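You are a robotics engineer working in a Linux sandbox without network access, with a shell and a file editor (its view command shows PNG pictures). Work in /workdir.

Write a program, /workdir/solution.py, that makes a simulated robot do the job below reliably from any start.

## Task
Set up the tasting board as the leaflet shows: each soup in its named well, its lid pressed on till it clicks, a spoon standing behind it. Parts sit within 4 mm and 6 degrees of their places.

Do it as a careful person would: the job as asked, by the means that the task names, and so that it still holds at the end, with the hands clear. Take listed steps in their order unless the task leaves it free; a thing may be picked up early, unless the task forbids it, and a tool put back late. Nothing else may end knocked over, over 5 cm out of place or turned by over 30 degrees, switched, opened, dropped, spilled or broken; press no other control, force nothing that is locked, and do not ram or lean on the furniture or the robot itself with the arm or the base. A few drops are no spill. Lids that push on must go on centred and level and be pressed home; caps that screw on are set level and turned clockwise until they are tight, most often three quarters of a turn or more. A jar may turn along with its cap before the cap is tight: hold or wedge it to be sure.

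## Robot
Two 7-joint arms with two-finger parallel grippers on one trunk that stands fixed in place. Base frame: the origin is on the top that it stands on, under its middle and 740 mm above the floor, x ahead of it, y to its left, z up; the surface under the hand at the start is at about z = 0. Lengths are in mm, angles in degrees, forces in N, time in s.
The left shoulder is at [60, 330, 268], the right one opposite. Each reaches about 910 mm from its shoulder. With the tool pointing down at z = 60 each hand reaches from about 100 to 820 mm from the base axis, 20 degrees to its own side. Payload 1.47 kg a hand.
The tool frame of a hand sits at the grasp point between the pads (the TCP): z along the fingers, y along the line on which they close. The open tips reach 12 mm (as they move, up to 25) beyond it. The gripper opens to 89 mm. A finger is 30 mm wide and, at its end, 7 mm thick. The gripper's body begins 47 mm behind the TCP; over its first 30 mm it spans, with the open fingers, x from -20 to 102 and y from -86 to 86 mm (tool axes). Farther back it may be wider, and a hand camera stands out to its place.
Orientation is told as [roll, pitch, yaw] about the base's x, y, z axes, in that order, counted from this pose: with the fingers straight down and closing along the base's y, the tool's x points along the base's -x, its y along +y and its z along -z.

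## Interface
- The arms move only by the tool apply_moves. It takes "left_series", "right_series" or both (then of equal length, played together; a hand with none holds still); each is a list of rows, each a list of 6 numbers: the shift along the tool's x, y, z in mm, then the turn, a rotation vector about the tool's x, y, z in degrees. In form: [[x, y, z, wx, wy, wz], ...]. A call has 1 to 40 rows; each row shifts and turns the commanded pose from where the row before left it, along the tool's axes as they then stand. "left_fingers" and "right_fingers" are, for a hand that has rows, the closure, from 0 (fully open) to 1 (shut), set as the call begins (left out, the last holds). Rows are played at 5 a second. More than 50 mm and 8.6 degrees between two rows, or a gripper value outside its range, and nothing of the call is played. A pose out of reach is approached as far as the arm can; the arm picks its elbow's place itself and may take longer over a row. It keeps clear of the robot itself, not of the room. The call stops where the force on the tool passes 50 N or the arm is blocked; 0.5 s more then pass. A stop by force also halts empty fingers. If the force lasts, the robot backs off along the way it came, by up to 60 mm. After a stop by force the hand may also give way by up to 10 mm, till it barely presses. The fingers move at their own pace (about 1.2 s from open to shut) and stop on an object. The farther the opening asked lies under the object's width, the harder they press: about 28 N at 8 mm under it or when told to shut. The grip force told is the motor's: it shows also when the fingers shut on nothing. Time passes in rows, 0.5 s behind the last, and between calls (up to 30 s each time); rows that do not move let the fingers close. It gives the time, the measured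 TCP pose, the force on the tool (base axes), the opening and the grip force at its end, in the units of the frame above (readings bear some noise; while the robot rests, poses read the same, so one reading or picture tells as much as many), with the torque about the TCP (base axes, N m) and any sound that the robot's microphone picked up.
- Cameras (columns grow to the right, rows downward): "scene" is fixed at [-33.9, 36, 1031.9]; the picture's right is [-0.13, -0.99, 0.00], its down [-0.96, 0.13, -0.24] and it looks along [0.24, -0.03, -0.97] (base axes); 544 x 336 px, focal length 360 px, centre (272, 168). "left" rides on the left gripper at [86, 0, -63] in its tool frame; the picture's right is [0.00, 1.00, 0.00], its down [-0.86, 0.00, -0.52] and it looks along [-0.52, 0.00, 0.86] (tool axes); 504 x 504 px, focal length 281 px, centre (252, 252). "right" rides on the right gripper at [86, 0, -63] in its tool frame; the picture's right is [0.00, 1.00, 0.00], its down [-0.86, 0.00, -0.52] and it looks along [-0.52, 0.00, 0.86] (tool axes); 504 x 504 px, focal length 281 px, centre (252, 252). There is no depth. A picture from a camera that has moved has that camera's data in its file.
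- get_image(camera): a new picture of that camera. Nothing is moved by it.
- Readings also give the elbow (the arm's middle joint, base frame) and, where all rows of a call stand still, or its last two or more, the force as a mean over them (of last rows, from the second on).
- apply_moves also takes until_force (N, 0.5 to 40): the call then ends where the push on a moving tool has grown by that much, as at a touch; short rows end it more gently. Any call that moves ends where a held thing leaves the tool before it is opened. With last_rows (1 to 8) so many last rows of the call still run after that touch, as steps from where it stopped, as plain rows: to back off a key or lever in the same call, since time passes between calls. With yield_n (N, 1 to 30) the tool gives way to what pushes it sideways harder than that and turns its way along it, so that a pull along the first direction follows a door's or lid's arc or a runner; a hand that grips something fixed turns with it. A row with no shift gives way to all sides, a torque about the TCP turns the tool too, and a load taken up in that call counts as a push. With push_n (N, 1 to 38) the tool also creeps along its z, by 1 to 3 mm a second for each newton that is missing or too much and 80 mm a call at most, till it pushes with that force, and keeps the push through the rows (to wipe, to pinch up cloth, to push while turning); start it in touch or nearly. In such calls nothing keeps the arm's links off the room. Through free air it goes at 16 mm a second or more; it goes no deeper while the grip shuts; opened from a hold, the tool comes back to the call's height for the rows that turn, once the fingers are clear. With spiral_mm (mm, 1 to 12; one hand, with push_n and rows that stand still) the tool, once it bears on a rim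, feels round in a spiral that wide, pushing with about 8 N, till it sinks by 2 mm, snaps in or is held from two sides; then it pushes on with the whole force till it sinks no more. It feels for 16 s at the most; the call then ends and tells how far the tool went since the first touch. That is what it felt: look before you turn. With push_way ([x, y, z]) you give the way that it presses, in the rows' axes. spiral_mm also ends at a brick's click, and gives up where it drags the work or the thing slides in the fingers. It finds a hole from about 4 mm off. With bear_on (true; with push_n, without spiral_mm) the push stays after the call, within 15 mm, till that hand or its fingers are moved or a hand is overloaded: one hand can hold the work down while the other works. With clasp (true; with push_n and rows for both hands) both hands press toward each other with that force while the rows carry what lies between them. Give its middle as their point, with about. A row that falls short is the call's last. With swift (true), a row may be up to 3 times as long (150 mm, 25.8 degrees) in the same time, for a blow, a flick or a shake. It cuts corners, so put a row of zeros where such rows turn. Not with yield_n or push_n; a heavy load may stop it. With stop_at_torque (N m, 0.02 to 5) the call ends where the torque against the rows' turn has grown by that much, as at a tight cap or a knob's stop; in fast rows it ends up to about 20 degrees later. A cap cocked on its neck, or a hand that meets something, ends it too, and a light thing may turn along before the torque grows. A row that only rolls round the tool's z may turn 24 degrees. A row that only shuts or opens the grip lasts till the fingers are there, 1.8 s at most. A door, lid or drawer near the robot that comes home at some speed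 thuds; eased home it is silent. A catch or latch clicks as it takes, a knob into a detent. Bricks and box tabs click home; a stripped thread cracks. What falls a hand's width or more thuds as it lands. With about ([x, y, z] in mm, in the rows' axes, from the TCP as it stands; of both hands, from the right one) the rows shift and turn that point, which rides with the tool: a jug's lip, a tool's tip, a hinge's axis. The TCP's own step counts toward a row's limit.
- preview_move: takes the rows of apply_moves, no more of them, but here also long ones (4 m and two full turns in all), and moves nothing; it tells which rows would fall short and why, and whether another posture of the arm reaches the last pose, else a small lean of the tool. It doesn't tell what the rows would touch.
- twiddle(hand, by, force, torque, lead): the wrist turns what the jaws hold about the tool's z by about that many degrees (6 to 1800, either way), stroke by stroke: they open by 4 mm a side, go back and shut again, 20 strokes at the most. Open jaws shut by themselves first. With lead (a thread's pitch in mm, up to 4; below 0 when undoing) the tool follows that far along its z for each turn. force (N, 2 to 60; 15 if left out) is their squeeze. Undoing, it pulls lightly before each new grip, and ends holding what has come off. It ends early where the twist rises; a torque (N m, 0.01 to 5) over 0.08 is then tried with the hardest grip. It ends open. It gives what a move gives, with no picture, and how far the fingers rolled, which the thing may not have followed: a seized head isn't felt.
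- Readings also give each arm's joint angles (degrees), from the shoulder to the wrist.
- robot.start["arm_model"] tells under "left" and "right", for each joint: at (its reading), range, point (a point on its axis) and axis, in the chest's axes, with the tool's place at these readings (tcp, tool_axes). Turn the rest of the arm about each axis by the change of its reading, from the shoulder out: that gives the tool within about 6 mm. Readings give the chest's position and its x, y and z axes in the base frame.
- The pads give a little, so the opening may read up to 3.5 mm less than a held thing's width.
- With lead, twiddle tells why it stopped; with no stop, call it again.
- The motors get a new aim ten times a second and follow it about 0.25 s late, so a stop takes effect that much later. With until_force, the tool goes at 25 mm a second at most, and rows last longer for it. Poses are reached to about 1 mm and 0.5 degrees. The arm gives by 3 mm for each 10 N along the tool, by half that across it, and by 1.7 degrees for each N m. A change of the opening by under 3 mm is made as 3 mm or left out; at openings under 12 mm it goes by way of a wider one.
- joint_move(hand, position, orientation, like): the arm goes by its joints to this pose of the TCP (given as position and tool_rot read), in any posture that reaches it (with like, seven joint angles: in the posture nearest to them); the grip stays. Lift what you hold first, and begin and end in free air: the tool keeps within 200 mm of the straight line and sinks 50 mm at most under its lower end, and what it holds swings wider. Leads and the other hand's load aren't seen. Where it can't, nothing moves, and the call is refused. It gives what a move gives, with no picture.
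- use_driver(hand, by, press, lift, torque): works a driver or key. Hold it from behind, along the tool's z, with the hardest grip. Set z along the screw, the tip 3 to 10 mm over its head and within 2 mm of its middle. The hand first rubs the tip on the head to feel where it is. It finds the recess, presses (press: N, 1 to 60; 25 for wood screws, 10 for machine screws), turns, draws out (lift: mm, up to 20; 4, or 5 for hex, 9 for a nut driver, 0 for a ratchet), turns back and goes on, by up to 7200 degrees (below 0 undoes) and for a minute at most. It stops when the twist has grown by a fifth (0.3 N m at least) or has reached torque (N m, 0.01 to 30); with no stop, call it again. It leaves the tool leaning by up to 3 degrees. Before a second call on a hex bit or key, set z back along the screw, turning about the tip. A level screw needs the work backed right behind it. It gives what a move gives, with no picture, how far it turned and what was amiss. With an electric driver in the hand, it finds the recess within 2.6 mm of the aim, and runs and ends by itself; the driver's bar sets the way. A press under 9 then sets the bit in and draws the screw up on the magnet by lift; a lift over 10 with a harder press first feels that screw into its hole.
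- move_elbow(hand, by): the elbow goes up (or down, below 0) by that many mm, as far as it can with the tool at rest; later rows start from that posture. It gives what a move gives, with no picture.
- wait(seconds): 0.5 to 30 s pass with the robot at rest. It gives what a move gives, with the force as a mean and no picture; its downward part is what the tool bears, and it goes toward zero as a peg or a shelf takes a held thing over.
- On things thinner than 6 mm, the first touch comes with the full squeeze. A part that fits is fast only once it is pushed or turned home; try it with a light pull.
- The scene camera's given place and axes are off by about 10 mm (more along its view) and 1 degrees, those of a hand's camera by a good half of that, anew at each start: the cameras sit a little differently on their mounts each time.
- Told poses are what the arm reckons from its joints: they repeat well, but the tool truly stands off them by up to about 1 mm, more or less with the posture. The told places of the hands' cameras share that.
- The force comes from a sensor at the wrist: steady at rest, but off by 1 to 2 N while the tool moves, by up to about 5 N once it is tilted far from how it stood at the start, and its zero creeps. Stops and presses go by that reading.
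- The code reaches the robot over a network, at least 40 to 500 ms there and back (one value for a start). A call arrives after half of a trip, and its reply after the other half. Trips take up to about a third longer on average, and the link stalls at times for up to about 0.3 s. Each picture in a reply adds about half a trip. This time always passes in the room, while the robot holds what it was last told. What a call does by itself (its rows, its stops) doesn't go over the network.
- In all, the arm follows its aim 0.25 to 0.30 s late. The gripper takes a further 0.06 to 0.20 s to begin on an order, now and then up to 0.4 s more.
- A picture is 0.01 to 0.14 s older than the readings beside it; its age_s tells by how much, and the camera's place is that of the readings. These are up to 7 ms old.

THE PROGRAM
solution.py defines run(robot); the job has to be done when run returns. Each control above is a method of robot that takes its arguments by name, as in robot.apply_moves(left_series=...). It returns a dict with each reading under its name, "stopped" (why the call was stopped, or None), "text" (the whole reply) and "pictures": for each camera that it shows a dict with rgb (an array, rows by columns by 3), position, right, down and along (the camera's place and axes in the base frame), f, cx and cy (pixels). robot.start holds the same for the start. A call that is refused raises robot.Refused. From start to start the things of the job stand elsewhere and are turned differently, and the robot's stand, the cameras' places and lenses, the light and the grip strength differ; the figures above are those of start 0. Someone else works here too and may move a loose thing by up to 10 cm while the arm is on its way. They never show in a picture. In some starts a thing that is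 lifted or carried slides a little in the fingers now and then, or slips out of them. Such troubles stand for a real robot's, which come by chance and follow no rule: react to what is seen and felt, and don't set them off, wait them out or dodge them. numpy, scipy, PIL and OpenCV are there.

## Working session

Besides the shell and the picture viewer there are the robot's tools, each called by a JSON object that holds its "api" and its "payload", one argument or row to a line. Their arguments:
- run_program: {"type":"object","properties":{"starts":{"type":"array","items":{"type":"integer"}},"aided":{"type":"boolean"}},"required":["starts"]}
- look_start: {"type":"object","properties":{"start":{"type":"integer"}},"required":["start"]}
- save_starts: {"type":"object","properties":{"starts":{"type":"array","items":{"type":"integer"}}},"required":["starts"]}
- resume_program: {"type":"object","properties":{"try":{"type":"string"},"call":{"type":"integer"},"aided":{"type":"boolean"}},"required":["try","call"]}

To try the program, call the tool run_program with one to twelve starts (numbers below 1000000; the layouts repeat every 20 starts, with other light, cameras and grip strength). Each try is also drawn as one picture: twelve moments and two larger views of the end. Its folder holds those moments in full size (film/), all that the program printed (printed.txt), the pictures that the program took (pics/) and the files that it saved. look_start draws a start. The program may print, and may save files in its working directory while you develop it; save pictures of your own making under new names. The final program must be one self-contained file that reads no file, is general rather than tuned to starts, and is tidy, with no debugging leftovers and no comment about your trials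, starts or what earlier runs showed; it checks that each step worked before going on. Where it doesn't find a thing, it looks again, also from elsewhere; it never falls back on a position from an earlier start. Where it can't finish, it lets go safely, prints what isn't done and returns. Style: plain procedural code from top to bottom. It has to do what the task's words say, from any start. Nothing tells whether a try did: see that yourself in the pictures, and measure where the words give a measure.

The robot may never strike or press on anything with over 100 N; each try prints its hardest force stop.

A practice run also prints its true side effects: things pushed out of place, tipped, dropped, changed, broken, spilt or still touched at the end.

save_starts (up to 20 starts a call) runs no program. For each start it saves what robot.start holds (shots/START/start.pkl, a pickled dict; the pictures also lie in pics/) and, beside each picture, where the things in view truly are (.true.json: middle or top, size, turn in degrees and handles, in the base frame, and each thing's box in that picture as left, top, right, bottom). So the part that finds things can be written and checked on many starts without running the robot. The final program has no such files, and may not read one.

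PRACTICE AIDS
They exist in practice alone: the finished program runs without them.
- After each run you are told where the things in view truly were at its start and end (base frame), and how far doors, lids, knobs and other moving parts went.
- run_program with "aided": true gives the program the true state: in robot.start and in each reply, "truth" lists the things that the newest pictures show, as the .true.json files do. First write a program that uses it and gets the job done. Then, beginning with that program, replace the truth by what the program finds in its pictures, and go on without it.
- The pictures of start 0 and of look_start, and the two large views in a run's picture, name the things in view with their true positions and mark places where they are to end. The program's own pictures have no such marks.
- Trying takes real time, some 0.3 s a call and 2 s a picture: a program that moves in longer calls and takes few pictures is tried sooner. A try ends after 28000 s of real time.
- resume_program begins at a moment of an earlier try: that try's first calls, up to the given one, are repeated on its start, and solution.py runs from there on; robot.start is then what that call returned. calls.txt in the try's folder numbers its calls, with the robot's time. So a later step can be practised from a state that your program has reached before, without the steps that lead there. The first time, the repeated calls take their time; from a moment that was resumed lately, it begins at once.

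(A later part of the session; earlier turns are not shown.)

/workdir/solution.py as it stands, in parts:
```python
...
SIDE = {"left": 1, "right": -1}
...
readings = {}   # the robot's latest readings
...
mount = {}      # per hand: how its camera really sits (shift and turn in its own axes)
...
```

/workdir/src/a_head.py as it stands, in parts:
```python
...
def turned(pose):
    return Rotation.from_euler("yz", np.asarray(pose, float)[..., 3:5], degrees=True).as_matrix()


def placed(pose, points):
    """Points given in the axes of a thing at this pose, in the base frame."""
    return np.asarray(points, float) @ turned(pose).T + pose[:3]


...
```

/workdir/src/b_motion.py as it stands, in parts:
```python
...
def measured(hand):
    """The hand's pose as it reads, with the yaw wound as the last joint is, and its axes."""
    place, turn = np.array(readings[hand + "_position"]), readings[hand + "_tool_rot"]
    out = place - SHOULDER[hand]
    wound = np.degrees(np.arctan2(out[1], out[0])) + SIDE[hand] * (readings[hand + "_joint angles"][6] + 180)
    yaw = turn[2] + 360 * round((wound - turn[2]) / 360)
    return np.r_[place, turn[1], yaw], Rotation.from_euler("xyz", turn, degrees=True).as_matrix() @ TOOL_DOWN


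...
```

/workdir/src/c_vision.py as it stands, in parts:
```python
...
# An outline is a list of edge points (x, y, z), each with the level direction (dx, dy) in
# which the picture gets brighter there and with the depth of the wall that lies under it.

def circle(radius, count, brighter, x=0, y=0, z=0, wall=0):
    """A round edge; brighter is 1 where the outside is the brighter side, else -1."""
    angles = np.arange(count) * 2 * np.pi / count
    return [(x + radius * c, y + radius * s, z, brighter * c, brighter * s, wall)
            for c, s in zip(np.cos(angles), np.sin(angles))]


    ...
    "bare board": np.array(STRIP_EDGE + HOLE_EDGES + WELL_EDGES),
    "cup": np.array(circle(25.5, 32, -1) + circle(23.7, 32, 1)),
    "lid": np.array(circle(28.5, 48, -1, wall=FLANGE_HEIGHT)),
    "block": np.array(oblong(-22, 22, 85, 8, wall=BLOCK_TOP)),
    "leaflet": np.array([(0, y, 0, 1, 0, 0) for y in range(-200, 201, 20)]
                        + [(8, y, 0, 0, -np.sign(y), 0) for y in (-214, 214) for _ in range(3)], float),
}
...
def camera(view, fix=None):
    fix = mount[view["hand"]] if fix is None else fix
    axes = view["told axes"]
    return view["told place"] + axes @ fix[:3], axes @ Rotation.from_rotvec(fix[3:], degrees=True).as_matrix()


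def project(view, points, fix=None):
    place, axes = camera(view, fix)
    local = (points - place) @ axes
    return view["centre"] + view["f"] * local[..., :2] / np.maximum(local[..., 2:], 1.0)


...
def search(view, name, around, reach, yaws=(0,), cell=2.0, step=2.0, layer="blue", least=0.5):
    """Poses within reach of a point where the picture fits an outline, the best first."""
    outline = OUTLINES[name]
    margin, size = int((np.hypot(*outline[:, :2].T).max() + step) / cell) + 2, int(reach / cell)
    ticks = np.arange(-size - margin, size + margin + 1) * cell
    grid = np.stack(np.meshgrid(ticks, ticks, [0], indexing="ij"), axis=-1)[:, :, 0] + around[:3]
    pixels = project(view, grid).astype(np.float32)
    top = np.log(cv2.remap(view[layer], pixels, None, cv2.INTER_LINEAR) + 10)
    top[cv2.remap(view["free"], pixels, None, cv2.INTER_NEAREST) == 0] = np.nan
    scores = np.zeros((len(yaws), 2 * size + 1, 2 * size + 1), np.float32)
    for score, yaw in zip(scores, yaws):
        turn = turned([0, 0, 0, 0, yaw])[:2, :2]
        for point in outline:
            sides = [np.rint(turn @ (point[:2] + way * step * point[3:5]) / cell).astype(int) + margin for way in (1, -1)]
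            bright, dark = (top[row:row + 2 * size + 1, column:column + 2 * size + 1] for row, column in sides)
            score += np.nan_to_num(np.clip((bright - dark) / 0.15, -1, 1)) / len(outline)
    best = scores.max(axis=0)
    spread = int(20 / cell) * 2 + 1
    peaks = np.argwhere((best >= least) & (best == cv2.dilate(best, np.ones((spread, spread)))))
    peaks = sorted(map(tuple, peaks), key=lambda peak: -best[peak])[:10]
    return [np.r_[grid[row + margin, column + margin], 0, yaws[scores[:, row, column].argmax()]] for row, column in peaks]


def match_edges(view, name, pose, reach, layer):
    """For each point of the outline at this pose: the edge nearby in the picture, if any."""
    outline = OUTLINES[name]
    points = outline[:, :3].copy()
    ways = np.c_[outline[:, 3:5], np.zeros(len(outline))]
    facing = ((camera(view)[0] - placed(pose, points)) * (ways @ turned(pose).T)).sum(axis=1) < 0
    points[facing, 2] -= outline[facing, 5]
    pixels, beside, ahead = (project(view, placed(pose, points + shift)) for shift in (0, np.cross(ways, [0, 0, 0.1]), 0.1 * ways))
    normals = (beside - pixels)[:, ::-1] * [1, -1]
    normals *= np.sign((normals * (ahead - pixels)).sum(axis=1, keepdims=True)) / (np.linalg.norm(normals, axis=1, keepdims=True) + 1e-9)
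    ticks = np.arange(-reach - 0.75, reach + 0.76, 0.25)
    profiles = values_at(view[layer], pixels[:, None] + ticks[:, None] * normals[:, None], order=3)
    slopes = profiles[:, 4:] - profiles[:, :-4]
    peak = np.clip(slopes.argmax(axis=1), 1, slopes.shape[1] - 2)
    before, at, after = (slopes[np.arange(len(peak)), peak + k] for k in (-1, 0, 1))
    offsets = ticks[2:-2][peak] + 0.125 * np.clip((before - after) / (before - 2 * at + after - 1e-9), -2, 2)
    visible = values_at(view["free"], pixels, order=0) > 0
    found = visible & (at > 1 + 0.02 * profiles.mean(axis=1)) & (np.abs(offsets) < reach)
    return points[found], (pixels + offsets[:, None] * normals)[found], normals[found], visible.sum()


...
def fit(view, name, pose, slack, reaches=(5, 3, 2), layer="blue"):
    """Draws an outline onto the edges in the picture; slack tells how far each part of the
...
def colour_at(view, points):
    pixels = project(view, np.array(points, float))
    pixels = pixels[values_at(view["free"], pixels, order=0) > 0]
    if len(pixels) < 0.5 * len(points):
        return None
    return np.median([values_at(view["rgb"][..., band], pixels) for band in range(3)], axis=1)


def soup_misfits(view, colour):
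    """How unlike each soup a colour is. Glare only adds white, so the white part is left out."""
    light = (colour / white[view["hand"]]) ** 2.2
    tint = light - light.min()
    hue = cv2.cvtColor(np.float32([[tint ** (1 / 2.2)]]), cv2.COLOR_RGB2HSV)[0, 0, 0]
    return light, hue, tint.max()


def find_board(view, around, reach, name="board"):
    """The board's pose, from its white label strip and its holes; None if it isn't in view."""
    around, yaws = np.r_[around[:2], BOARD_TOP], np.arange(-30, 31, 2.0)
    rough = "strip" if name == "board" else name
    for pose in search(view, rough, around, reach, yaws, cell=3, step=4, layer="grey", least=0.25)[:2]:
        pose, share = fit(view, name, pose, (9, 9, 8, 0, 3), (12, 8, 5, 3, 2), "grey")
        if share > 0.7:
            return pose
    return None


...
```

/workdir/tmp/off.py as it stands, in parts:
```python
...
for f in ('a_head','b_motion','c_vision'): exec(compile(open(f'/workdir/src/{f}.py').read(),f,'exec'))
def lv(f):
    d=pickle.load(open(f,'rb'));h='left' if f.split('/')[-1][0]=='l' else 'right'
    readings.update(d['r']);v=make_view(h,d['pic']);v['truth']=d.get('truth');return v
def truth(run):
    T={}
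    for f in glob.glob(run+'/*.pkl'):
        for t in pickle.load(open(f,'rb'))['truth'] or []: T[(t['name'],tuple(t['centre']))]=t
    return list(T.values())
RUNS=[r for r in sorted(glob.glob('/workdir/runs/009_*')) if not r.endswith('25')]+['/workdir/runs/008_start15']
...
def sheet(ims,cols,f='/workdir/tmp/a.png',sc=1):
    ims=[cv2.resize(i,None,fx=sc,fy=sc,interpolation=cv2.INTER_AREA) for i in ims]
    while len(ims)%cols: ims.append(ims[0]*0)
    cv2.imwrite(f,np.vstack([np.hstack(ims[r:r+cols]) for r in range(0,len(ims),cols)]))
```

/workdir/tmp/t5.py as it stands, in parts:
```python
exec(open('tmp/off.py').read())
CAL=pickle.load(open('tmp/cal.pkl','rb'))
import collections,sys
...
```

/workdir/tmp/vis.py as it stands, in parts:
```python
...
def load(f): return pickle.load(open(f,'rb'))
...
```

```bash
cd /workdir && cat > tmp/t6.py <<'EOF'
exec(open('tmp/off.py').read())
CAL=pickle.load(open('tmp/cal.pkl','rb'))
ims=[]
for f in sorted(glob.glob('/workdir/runs/009_*/*hov*.pkl')):
    run=f.rsplit('/',1)[0]
    if run not in RUNS or 'spoon' in f: continue
    v=lv(f);h=v['hand'];mount[h],B=CAL[run,h];pos=np.array(readings[h+'_position'])
    if pos[2]>130: continue
    kind='lid' if 'dome' in f else 'cup'
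    if kind=='cup' and len(ims)%3: continue
    p=np.r_[pos[:2],9 if kind=='lid' else 45,0,0]
    q,s=fit(v,kind,p,(4,4,0,0,0))
    c=project(v,q[:3]);Z=3.0;W=120
    im=cv2.getRectSubPix(v['rgb'],(W,W),tuple(map(float,c)));im=cv2.resize(im,None,fx=Z,fy=Z,interpolation=cv2.INTER_CUBIC).clip(0,255).astype(np.uint8)[...,::-1].copy()
    pts=np.array(circle(28.5,24,1,z=0)+circle(28.5,24,1,z=-9)+circle(18.5,24,1,z=9) if kind=='lid' else circle(25.5,16,1)+circle(23.7,16,1))[:,:3]
    for u in (project(v,placed(p,pts))-c+W/2)*Z-.5: cv2.circle(im,tuple(np.rint(u).astype(int).tolist()),1,(0,0,255),-1)
    im=im[::-1,::-1].copy();cv2.putText(im,f'{s:.2f} {(q-p)[:2]}',(4,14),0,.5,(0,255,255))
    ims.append(im)
sheet(ims[:15],5)
EOF
python3 tmp/t6.py
```

```text
Traceback (most recent call last):
  File "/workdir/tmp/t6.py", line 7, in <module>
    v=lv(f);h=v['hand'];mount[h],B=CAL[run,h];pos=np.array(readings[h+'_position'])
  File "<string>", line 6, in lv
  File "c_vision", line 58, in make_view
  File "c_vision", line 74, in project
  File "c_vision", line 68, in camera
KeyError: 'left'
```

View /workdir/tmp/a.png

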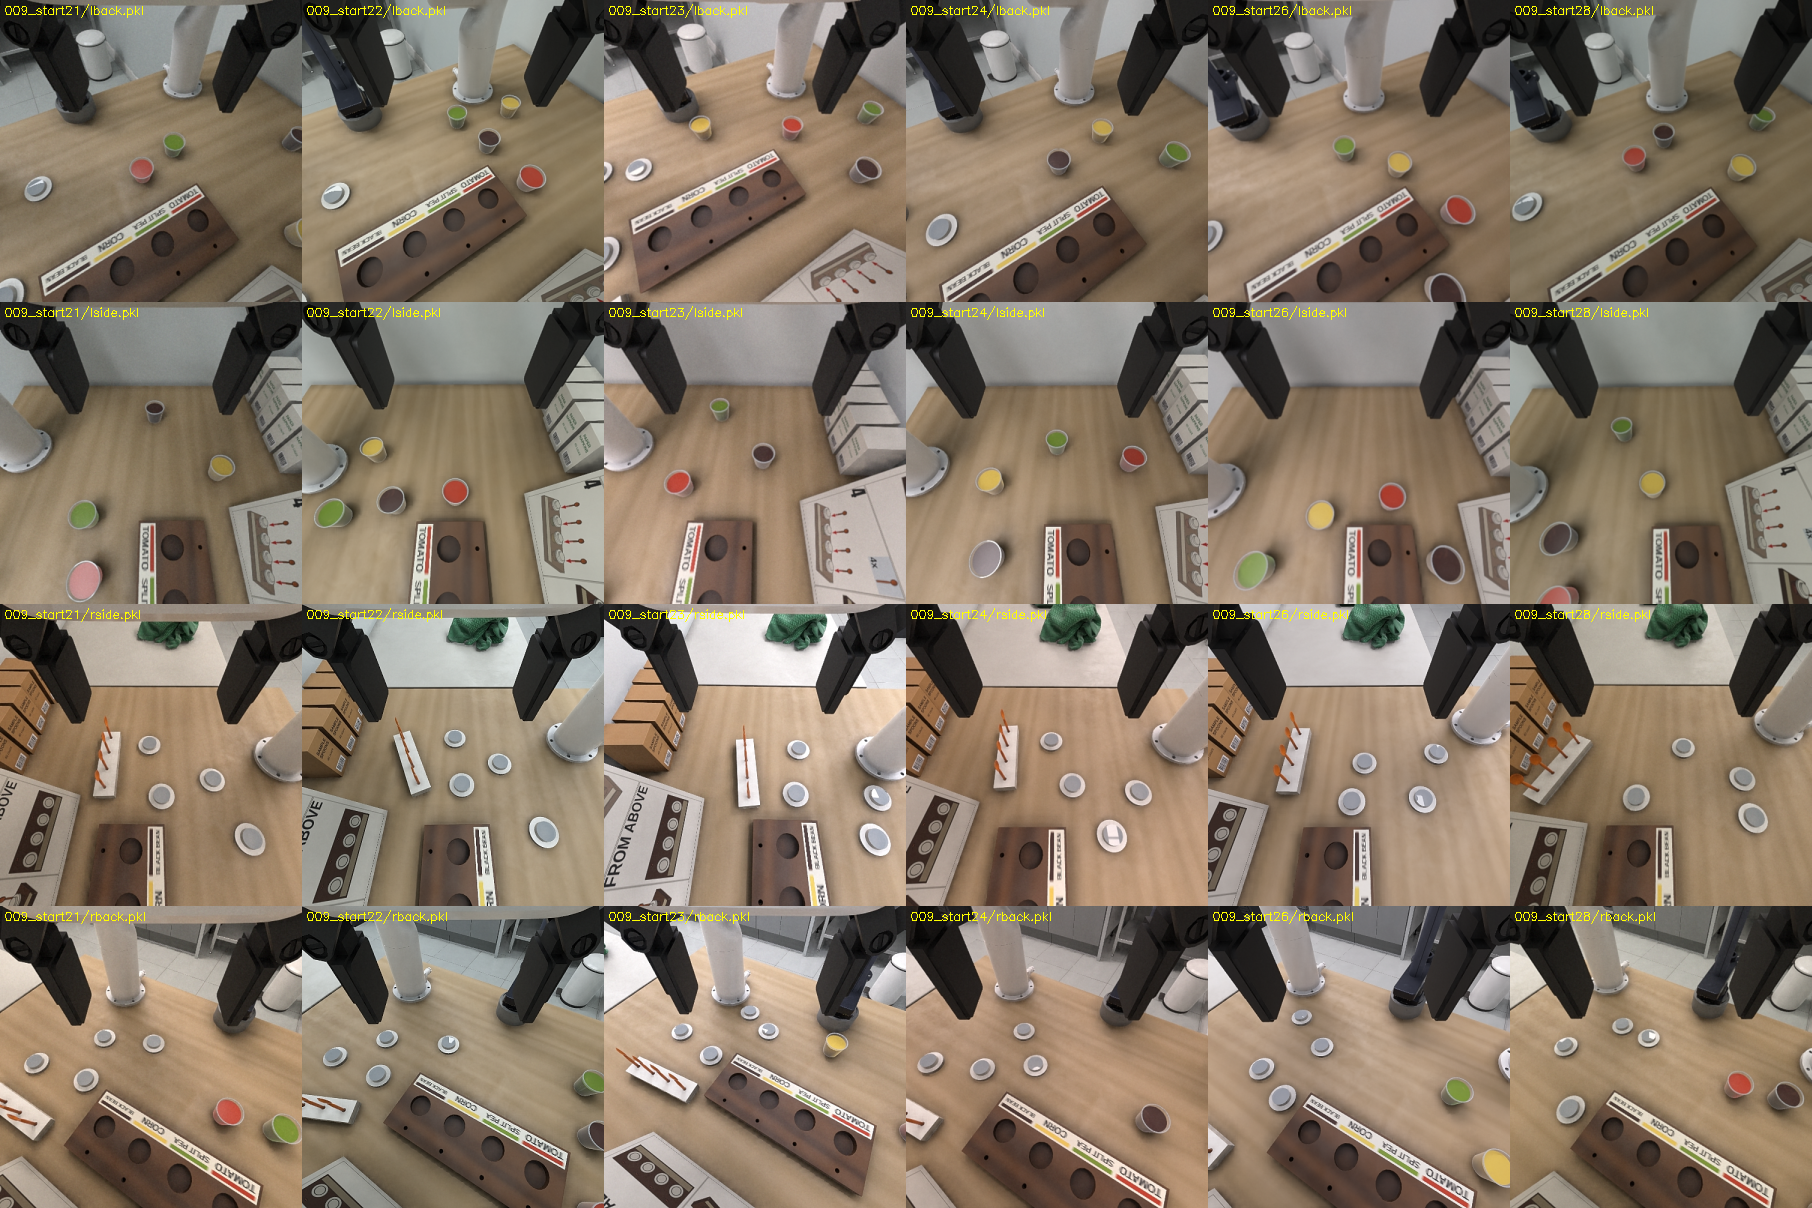

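```bash
cd /workdir && sed -i 's/^def lv(f):/for _h in SIDE: mount[_h]=np.zeros(6)\ndef lv(f):/' tmp/off.py && python3 tmp/t6.py && echo ok
```

```text
ok
```

View /workdir/tmp/a.png

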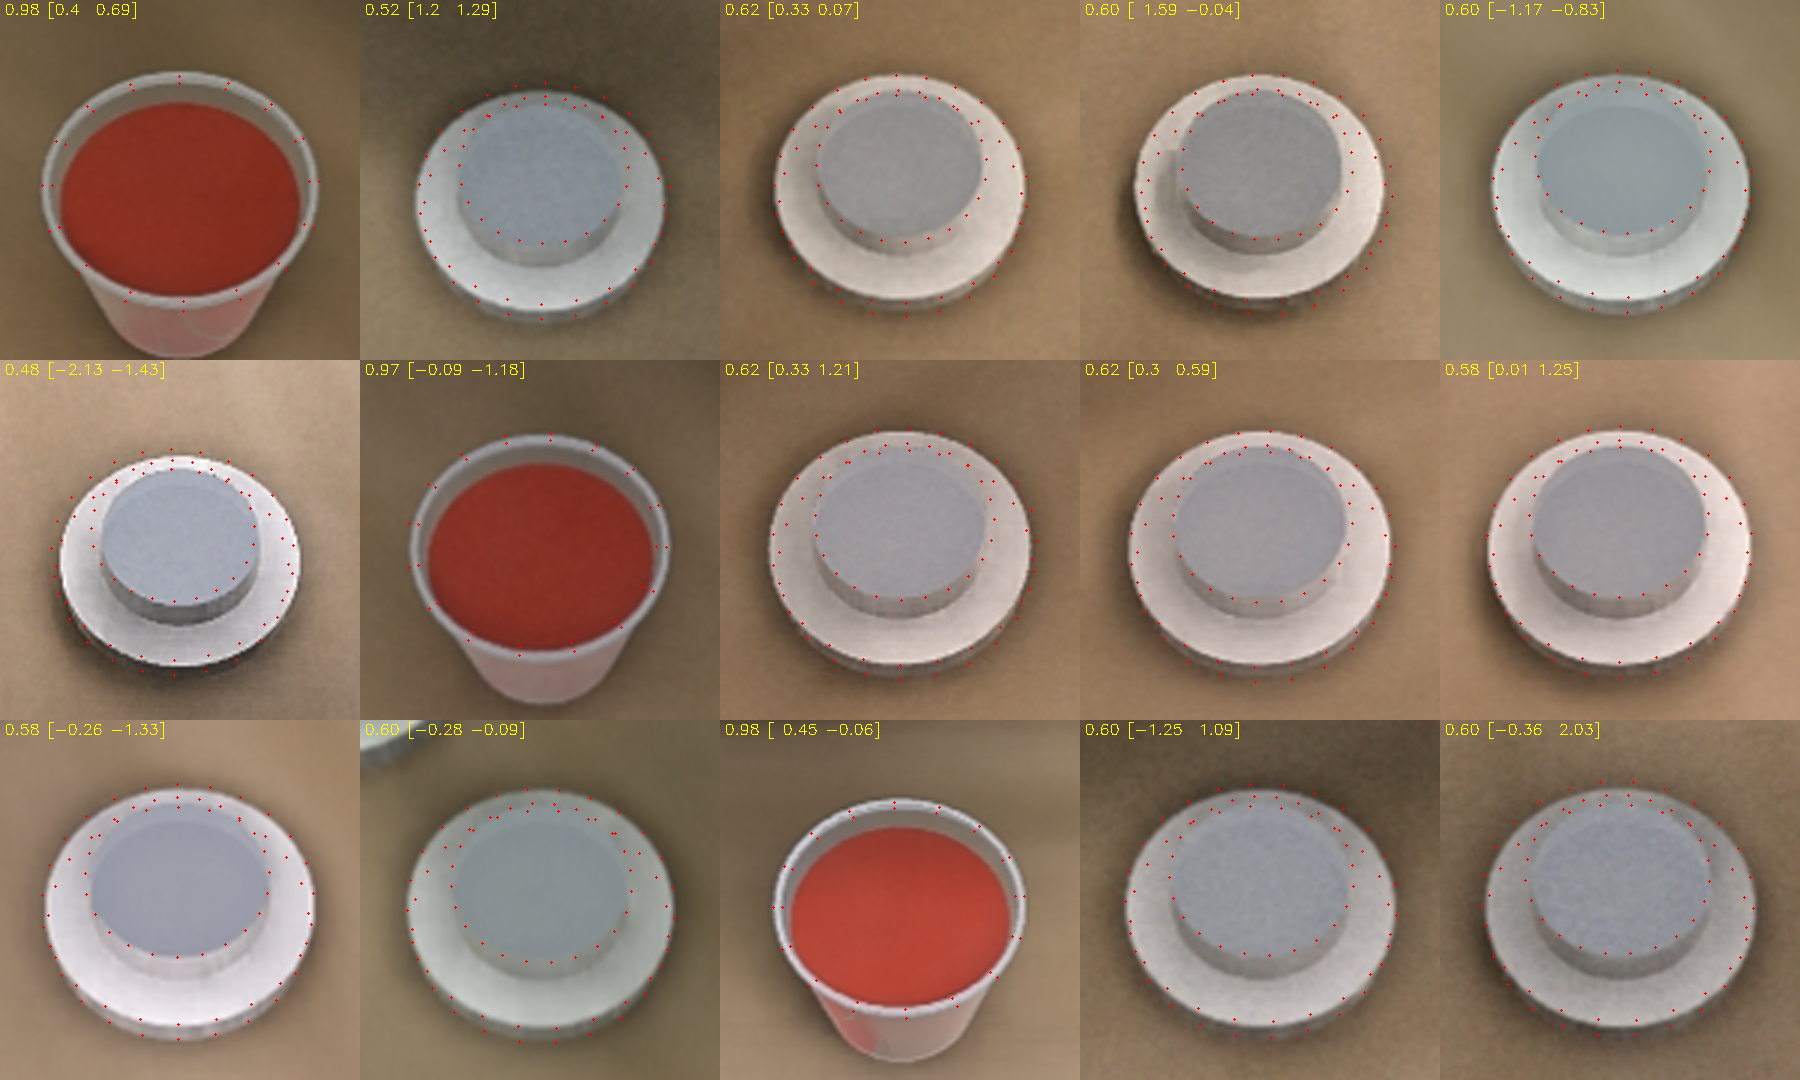

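```bash
cd /workdir && python3 - <<'EOF'
s=open('src/c_vision.py').read()
s=s.replace("""# which the picture gets brighter there and with the depth of the wall that lies under it.""","""# which the picture gets brighter there.""")
s=s.replace(", wall=0","").replace(", wall)",")").replace(", wall=FLANGE_HEIGHT","").replace(", wall=BLOCK_TOP","")
s=s.replace("""    "lid": np.array(circle(28.5, 48, -1)),""","""    "far cup": np.array(circle(26.6, 24, -1) + circle(22.6, 24, 1)),
    "lid": np.array(circle(28.4, 48, -1)),""")
s=s.replace("(0, y, 0, 1, 0, 0)","(0, y, 0, 1, 0)").replace("-np.sign(y), 0)","-np.sign(y))")
s=s.replace("""    points = outline[:, :3].copy()
    ways = np.c_[outline[:, 3:5], np.zeros(len(outline))]
    facing = ((camera(view)[0] - placed(pose, points)) * (ways @ turned(pose).T)).sum(axis=1) < 0
    points[facing, 2] -= outline[facing, 5]
""","""    points, ways = outline[:, :3], np.c_[outline[:, 3:], np.zeros(len(outline))]
""")
s=s.replace("""    return [np.r_[grid[row + margin, column + margin], 0, yaws[scores[:, row, column].argmax()]] for row, column in peaks]""","""    return [(np.r_[grid[row + margin, column + margin], 0, yaws[scores[:, row, column].argmax()]], best[row, column])
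            for row, column in peaks]""")
s=s.replace("for pose in search(view, rough","for pose, _ in search(view, rough")
open('src/c_vision.py','w').write(s)
EOF
cat > tmp/t7.py <<'EOF'
exec(open('tmp/off.py').read())
CAL=pickle.load(open('tmp/cal.pkl','rb'))
R={'lid':[],'cup':[]}
for f in sorted(glob.glob('/workdir/runs/009_*/*hov*.pkl')):
    run=f.rsplit('/',1)[0]
    if run not in RUNS or 'spoon' in f: continue
    v=lv(f);h=v['hand'];mount[h],B=CAL[run,h];pos=np.array(readings[h+'_position'])
    if pos[2]>130: continue
    kind='lid' if 'dome' in f else 'cup'
    p=np.r_[pos[:2],7 if kind=='lid' else 45,0,0]
    q,s=fit(v,kind,p,(4,4,0,0,0));q2,s2=fit(v,kind,p,(40,40,40,0,0))
    c=min((np.array(t['centre']) for t in v['truth']),key=lambda c:gap(c,pos))
    T=turned([0,0,0,0,readings[h+'_tool_rot'][2]]).T
    R[kind].append(np.r_[s,(T@(q[:3]-c))[:2],s2,(T@(q2[:3]-c))[:2],q2[2]])
for k in R: print(k,np.mean(R[k],0),np.std(R[k],0),np.min(R[k],0))
EOF
python3 tmp/t7.py
cat > tmp/t5.py <<'EOF'
exec(open('tmp/off.py').read())
CAL=pickle.load(open('tmp/cal.pkl','rb'))
import collections,sys
for kind,key,z,cell,step,least in (('far cup','soup',45,1.0,2.0,0.3),('lid','lid',7,2,4,0.6),('block','spoon block',22,2,5,0.5)):
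  good=[];bad=[];missed=[];t0=time.time();n=0
  for run in RUNS:
    T=truth(run);C=np.array([t['centre'] for t in T if key in t['name']]);seen=np.zeros(len(C))
    for h in SIDE:
        mount[h],B=CAL[run,h]
        if (h=='left')!=(key=='soup'): continue
        for k in ('wide','back','side','home'):
            v=lv(f'{run}/{h[0]}{k}.pkl');n+=1
            for p,sc in search(v,kind,np.array([370,B[1]+SIDE[h]*220,z]),320,cell=cell,step=step,least=least,yaws=np.arange(-90,90,5.) if kind=='block' else (0,)):
                q,s=fit(v,kind,p,(4,4,0,0,3*(kind=='block')))
                d=np.linalg.norm(C[:,:2]-q[:2],axis=1)
                if d.min()<12: good.append((sc,s,d.min()));seen[d.argmin()]=max(seen[d.argmin()],sc)
                else: bad.append((round(float(sc),2),round(float(s),2),run[-2:],h[0]+k,q[:2].round().tolist(),round(d.min())))
    missed+=[(round(float(s),2),run[-2:],c.tolist()) for c,s in zip(C,seen)]
  g=np.array(good)
  print(kind,len(g),'score',np.percentile(g[:,0],[0,5,25,50]),'share',np.percentile(g[:,1],[0,5,25,50]),'err',np.percentile(g[:,2],[50,90,100]),'t',(time.time()-t0)/n)
  print(' bad',len(bad),sorted(bad,reverse=True)[:8]);print(' worst',sorted(missed)[:4])
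EOF
python3 tmp/t5.py
```

```text
lid [1.   0.3  0.19 1.   0.11 0.19 7.38] [0.   0.64 0.67 0.   0.65 0.67 0.23] [ 1.   -0.93 -1.43  1.   -1.03 -1.42  7.02]
cup [ 0.97 -0.6   0.25  0.95 -0.93  0.24 45.71] [0.02 0.73 0.63 0.04 0.76 0.63 0.23] [ 0.94 -1.96 -0.88  0.84 -2.27 -0.95 45.35]
far cup 223 score [0.33 0.5  1.   1.  ] share [0.48 0.59 0.77 0.83] err [1.31 2.61 4.1 ] t 0.17765029668807983
 bad 101 [(0.4, 0.35, '24', 'lwide', [602.0, -13.0], 359), (0.39, 0.35, '15', 'lhome', [642.0, 244.0], 261), (0.38, 0.31, '27', 'lwide', [614.0, -67.0], 392), (0.37, 0.29, '15', 'lwide', [567.0, -95.0], 306), (0.36, 0.29, '24', 'lwide', [405.0, 154.0], 140), (0.36, 0.29, '21', 'lside', [410.0, 110.0], 142), (0.36, 0.27, '21', 'lback', [412.0, 30.0], 142), (0.35, 0.38, '26', 'lwide', [621.0, 48.0], 178)]
 worst [(0.96, '15', [176.0, -48.0, 23.0]), (0.98, '27', [202.0, -18.0, 23.0]), (0.98, '28', [219.0, 148.0, 23.0]), (0.99, '20', [147.0, 239.0, 23.0])]
lid 356 score [0.62 1.   1.   1.  ] share [0.98 1.   1.   1.  ] err [0.89 2.1  3.61] t 0.08261552453041077
 bad 12 [(0.82, 0.29, '27', 'rwide', [513.0, -229.0], 119), (0.77, 0.29, '21', 'rwide', [493.0, -268.0], 139), (0.75, 0.29, '28', 'rhome', [589.0, -253.0], 199), (0.75, 0.25, '23', 'rwide', [396.0, -235.0], 107), (0.7, 0.17, '29', 'rhome', [480.0, -241.0], 115), (0.68, 0.4, '27', 'rwide', [517.0, -151.0], 167), (0.68, 0.25, '22', 'rwide', [461.0, -227.0], 106), (0.67, 0.33, '15', 'rwide', [535.0, -241.0], 192)]
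 worst [(0.0, '15', [315.0, -429.0, 9.0]), (0.0, '15', [353.0, -302.0, 9.0]), (0.0, '20', [299.0, -376.0, 9.0]), (0.0, '21', [387.0, -367.0, 9.0])]
block 56 score [0.53 0.59 0.89 0.99] share [0.68 0.69 0.91 0.99] err [1.26 2.1  8.87] t 0.6894923925399781
 bad 305 [(0.8, 0.5, '27', 'rwide', [503.0, -83.0], 193), (0.79, 0.59, '28', 'rwide', [535.0, 7.0], 220), (0.77, 0.67, '29', 'rwide', [503.0, 6.0], 192), (0.76, 0.4, '29', 'rwide', [555.0, -21.0], 176), (0.74, 0.29, '21', 'rside', [548.0, -149.0], 176), (0.73, 0.49, '29', 'rback', [380.0, 16.0], 229), (0.73, 0.44, '21', 'rwide', [550.0, -151.0], 174), (0.73, 0.37, '27', 'rside', [575.0, -149.0], 143)]
 worst [(0.92, '26', [528.0, -227.0, 11.0]), (0.95, '29', [489.0, -185.0, 11.0]), (0.98, '27', [510.0, -276.0, 11.0]), (1.0, '15', [456.0, -396.0, 11.0])]
```

```bash
cd /workdir && grep "out of reach" runs/009_start20/log.txt | cut -c1-400 | head -4; tail -12 runs/009_start20/calls.txt | cut -c1-300; grep -h -o "stopped.*" runs/006_start1/printed.txt runs/006_start1/calls.txt | sort | uniq | head -5 | cut -c1-400
python3 - <<'EOF'
s=open('/workdir/src/c_vision.py').read()
s=s.replace("np.nan_to_num(np.clip((bright - dark) / 0.15, -1, 1))","np.nan_to_num(np.tanh((bright - dark) / 0.15))")
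s=s.replace("circle(25.5, 32, -1) + circle(23.7, 32, 1)","circle(25.7, 32, -1) + circle(23.8, 32, 1)")
open('/workdir/src/c_vision.py','w').write(s)
EOF
cat > tmp/t8.py <<'EOF'
exec(open('tmp/off.py').read())
CAL=pickle.load(open('tmp/cal.pkl','rb'))
import collections
D=collections.defaultdict(list)
for run in RUNS:
    T=truth(run);C=[t for t in T if 'soup' in t['name']];L=[t for t in T if t['name']=='leaflet'][0]
    for h in SIDE:
        mount[h],B=CAL[run,h]
        v=lv(f'{run}/{h[0]}cal0.pkl')
        white[h]=colour_at(v,placed(B,[(-31.3,y,.4) for y in range(-150,151,10)]+[(-56.7,y,.4) for y in range(-150,151,10)]))
        for k in ('wide','cal0'):
          v=lv(f'{run}/{h[0]}{k}.pkl')
          W=colour_at(v,placed(B,[(-31.3,y,.4) for y in range(-150,151,10)]+[(-56.7,y,.4) for y in range(-150,151,10)]))
          for y,n in zip(WELL_YS,SOUP_HUES):
            c=colour_at(v,placed(B,[(-36.5,y+d,.4) for d in range(-30,31,5)]))
            if c is not None:
                l=(c/W)**2.2;D['bar '+n].append(np.r_[soup_misfits(v,c)[1],(l.max()-l.min())/l.max(),l.max()-l.min(),l.max()])
        v=lv(f'{run}/{h[0]}wide.pkl')
        r=search(v,'leaflet',np.r_[B[0]+130,B[1],0],90,np.arange(-12,13,2.),cell=3,step=6,least=0.3)
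        a=np.radians(L['yaw']+90);ft=np.array(L['centre'][:2])-96*np.array([np.cos(a),np.sin(a)])
        print(run[-2:],h[0],[( (p[:2]-ft).round().tolist(),float(p[4]-L['yaw']-90),round(float(s),2)) for p,s in r[:2]],white[h]/white[h][1])
        for f in glob.glob(f'{run}/{h[0]}*.pkl'):
            v=lv(f)
            for p,sc in search(v,'far cup',np.array([370,B[1]+220,44.2]),320,cell=1,step=2,least=0.8):
                t=min(C,key=lambda t:gap(t['centre'],p))
                if gap(t['centre'],p)>10: print('FALSE',f,p,sc);continue
                cam=camera(v)[0];mid=p[:3]
                c=colour_at(v,np.array(circle(7,8,1,*mid)+circle(12,8,1,*mid))[:,:3])
                if c is None: continue
                wood=np.median(v['rgb'][v['free']>0],axis=0)
                l=(c/white[h])**2.2;w=((wood/white[h])**2.2).max()
                D[t['name']].append(np.r_[soup_misfits(v,c)[1],(l.max()-l.min())/l.max(),(l.max()-l.min())/w,l.max()/w])
for k,d in D.items():
    d=np.array(d,float);d[d[:,0]>270,0]-=360;print(k,len(d),'min',d.min(0),'med',np.median(d,0),'max',d.max(0))
EOF
python3 tmp/t8.py
```

```text
l dome lid[ 164. -241.] [152.4, -128.8, 199.8] [0.0, 0.2, 26.3] q [7, 4, 72, 120, -4, 59, -72] el [91.0, 276.1, 558.9] t 63.7 ['left hand out of reach, approached as far as the arm can: row 11 (row 11: the arm would meet the other arm; short by 27.0 mm and 4.0 degrees)']
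l dome lid[ 263. -228.] [152.5, -129.2, 208.7] [-0.1, 0.2, 26.4] q [7, 3, 73, 119, -3, 60, -73] el [82.9, 276.9, 560.0] t 65.0 ['left hand out of reach, approached as far as the arm can: row 1 (row 1: the arm would meet the other arm; short by 4.0 mm and 0.0 degrees)']
r split pea soup sample[230. 331.] [232.3, 317.2, 199.8] [0.1, -0.2, -15.9] q [55, 50, 41, 56, -31, 83, -76] el [177.0, -106.0, 424.0] t 74.4 ['right hand out of reach, approached as far as the arm can: row 24 (row 24: the arm would meet the other arm; short by 14.0 mm and 2.0 degrees)']
r black bean soup sample[147. 239.] [209.9, 293.0, 274.6] [0.1, -0.2, -3.6] q [53, 43, 44, 57, -29, 89, -87] el [166.1, -126.1, 456.9] t 77.0 ['right hand out of reach, approached as far as the arm can: row 7 (row 7: the arm would meet the other arm; short by 5.0 mm and 2.0 degrees)']
39 66.3 s apply_moves
40 68.7 s joint_move
41 74.4 s apply_moves
42 74.7 s get_image
43 77.0 s apply_moves
44 77.2 s get_image
45 78.3 s apply_moves
46 78.5 s get_image
47 79.6 s apply_moves
48 79.8 s get_image
49 80.9 s apply_moves
50 83.3 s joint_move
stopped in row 11 (right hand): the force on the tool changed by as much as was asked; the commanded pose now lies on the row's line, as far along as the tool got"]
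stopped in row 8 (right hand): the force on the tool changed by as much as was asked; the commanded pose now lies on the row's line, as far along as the tool got"]
stopped in row 9 (left hand): the force on the tool changed by as much as was asked; the commanded pose now lies on the row's line, as far along as the tool got"]
20 l [([-1.0, -0.0], 0.0, 1.0), ([-1.0, -39.0], 0.0, 0.82)] [1.04 1.   0.91]
20 r [([3.0, -1.0], 0.0, 1.0), ([-6.0, -46.0], 0.0, 0.84)] [1.07 1.   0.89]
21 l [([1.0, -0.0], 1.0, 1.0), ([-2.0, 54.0], 1.0, 0.82)] [1.   1.   0.96]
21 r [([2.0, -2.0], -1.0, 1.0), ([-46.0, 28.0], 1.0, 0.81)] [1.07 1.   0.91]
22 l [([-1.0, -2.0], 0.0, 1.0), ([-1.0, -92.0], 0.0, 0.81)] [1.   1.   0.95]
22 r [([0.0, 1.0], 0.0, 1.0), ([0.0, -95.0], 0.0, 0.83)] [0.99 1.   0.97]
23 l [([2.0, -3.0], 1.0, 1.0), ([-94.0, 39.0], -1.0, 0.86)] [1.04 1.   0.96]
23 r [([-0.0, 1.0], -1.0, 1.0), ([-96.0, 37.0], -1.0, 0.86)] [1.01 1.   0.98]
24 l [([2.0, -4.0], 1.0, 1.0), ([-4.0, -40.0], -1.0, 0.81)] [1.03 1.   0.96]
24 r [([3.0, -3.0], 1.0, 1.0), ([-3.0, -30.0], 1.0, 0.86)] [1.08 1.   0.94]
26 l [([1.0, -1.0], 1.0, 0.98), ([-86.0, 56.0], 5.0, 0.82)] [1.03 1.   0.98]
26 r [([4.0, 0.0], 1.0, 1.0), ([-83.0, 51.0], 5.0, 0.8)] [1.02 1.   0.99]
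27 l [([2.0, -3.0], 0.0, 1.0), ([5.0, -57.0], 0.0, 0.87)] [1.04 1.   0.99]
27 r [([1.0, -2.0], 0.0, 1.0), ([-2.0, -35.0], 0.0, 0.88)] [0.99 1.   1.01]
28 l [([0.0, -0.0], 1.0, 1.0), ([3.0, -33.0], 1.0, 0.73)] [1.   1.   0.94]
28 r [([2.0, 1.0], 1.0, 1.0), ([5.0, -32.0], 1.0, 0.74)] [1.04 1.   0.92]
29 l [([2.0, 4.0], -1.0, 1.0), ([2.0, -44.0], 1.0, 0.87)] [1.02 1.   0.98]
29 r [([1.0, 4.0], -1.0, 1.0), ([4.0, -59.0], 1.0, 0.89)] [1.03 1.   0.96]
15 l [([2.0, -3.0], 0.0, 1.0), ([-4.0, -66.0], 0.0, 0.83)] [1.04 1.   0.95]
15 r [([1.0, -2.0], 0.0, 1.0), ([-5.0, -83.0], 0.0, 0.8)] [1.03 1.   0.96]
bar tomato 40 min [14.45  0.91  0.39  0.41] med [15.26  0.94  0.54  0.57] max [15.82  0.96  0.68  0.72]
bar split pea 40 min [72.91  0.82  0.27  0.33] med [74.04  0.87  0.34  0.39] max [75.13  0.9   0.39  0.45]
bar corn 40 min [50.65  0.79  0.69  0.82] med [51.43  0.83  0.78  0.92] max [53.13  0.86  0.86  1.03]
bar black bean 40 min [-18.37   0.34   0.03   0.05] med [7.58 0.48 0.03 0.07] max [26.09  0.57  0.05  0.1 ]
corn soup sample 57 min [49.07  0.65  1.14  1.33] med [50.29  0.84  1.63  1.98] max [51.63  0.86  2.8   3.25]
tomato soup sample 61 min [6.72 0.67 0.77 0.84] med [15.55  0.92  1.29  1.44] max [21.72  0.94  2.15  2.33]
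split pea soup sample 49 min [72.87  0.66  0.37  0.46] med [74.76  0.85  0.67  0.79] max [76.64  0.89  1.25  1.45]
black bean soup sample 60 min [-67.94   0.14   0.06   0.12] med [13.08  0.47  0.09  0.2 ] max [25.87  0.58  0.16  1.09]
```

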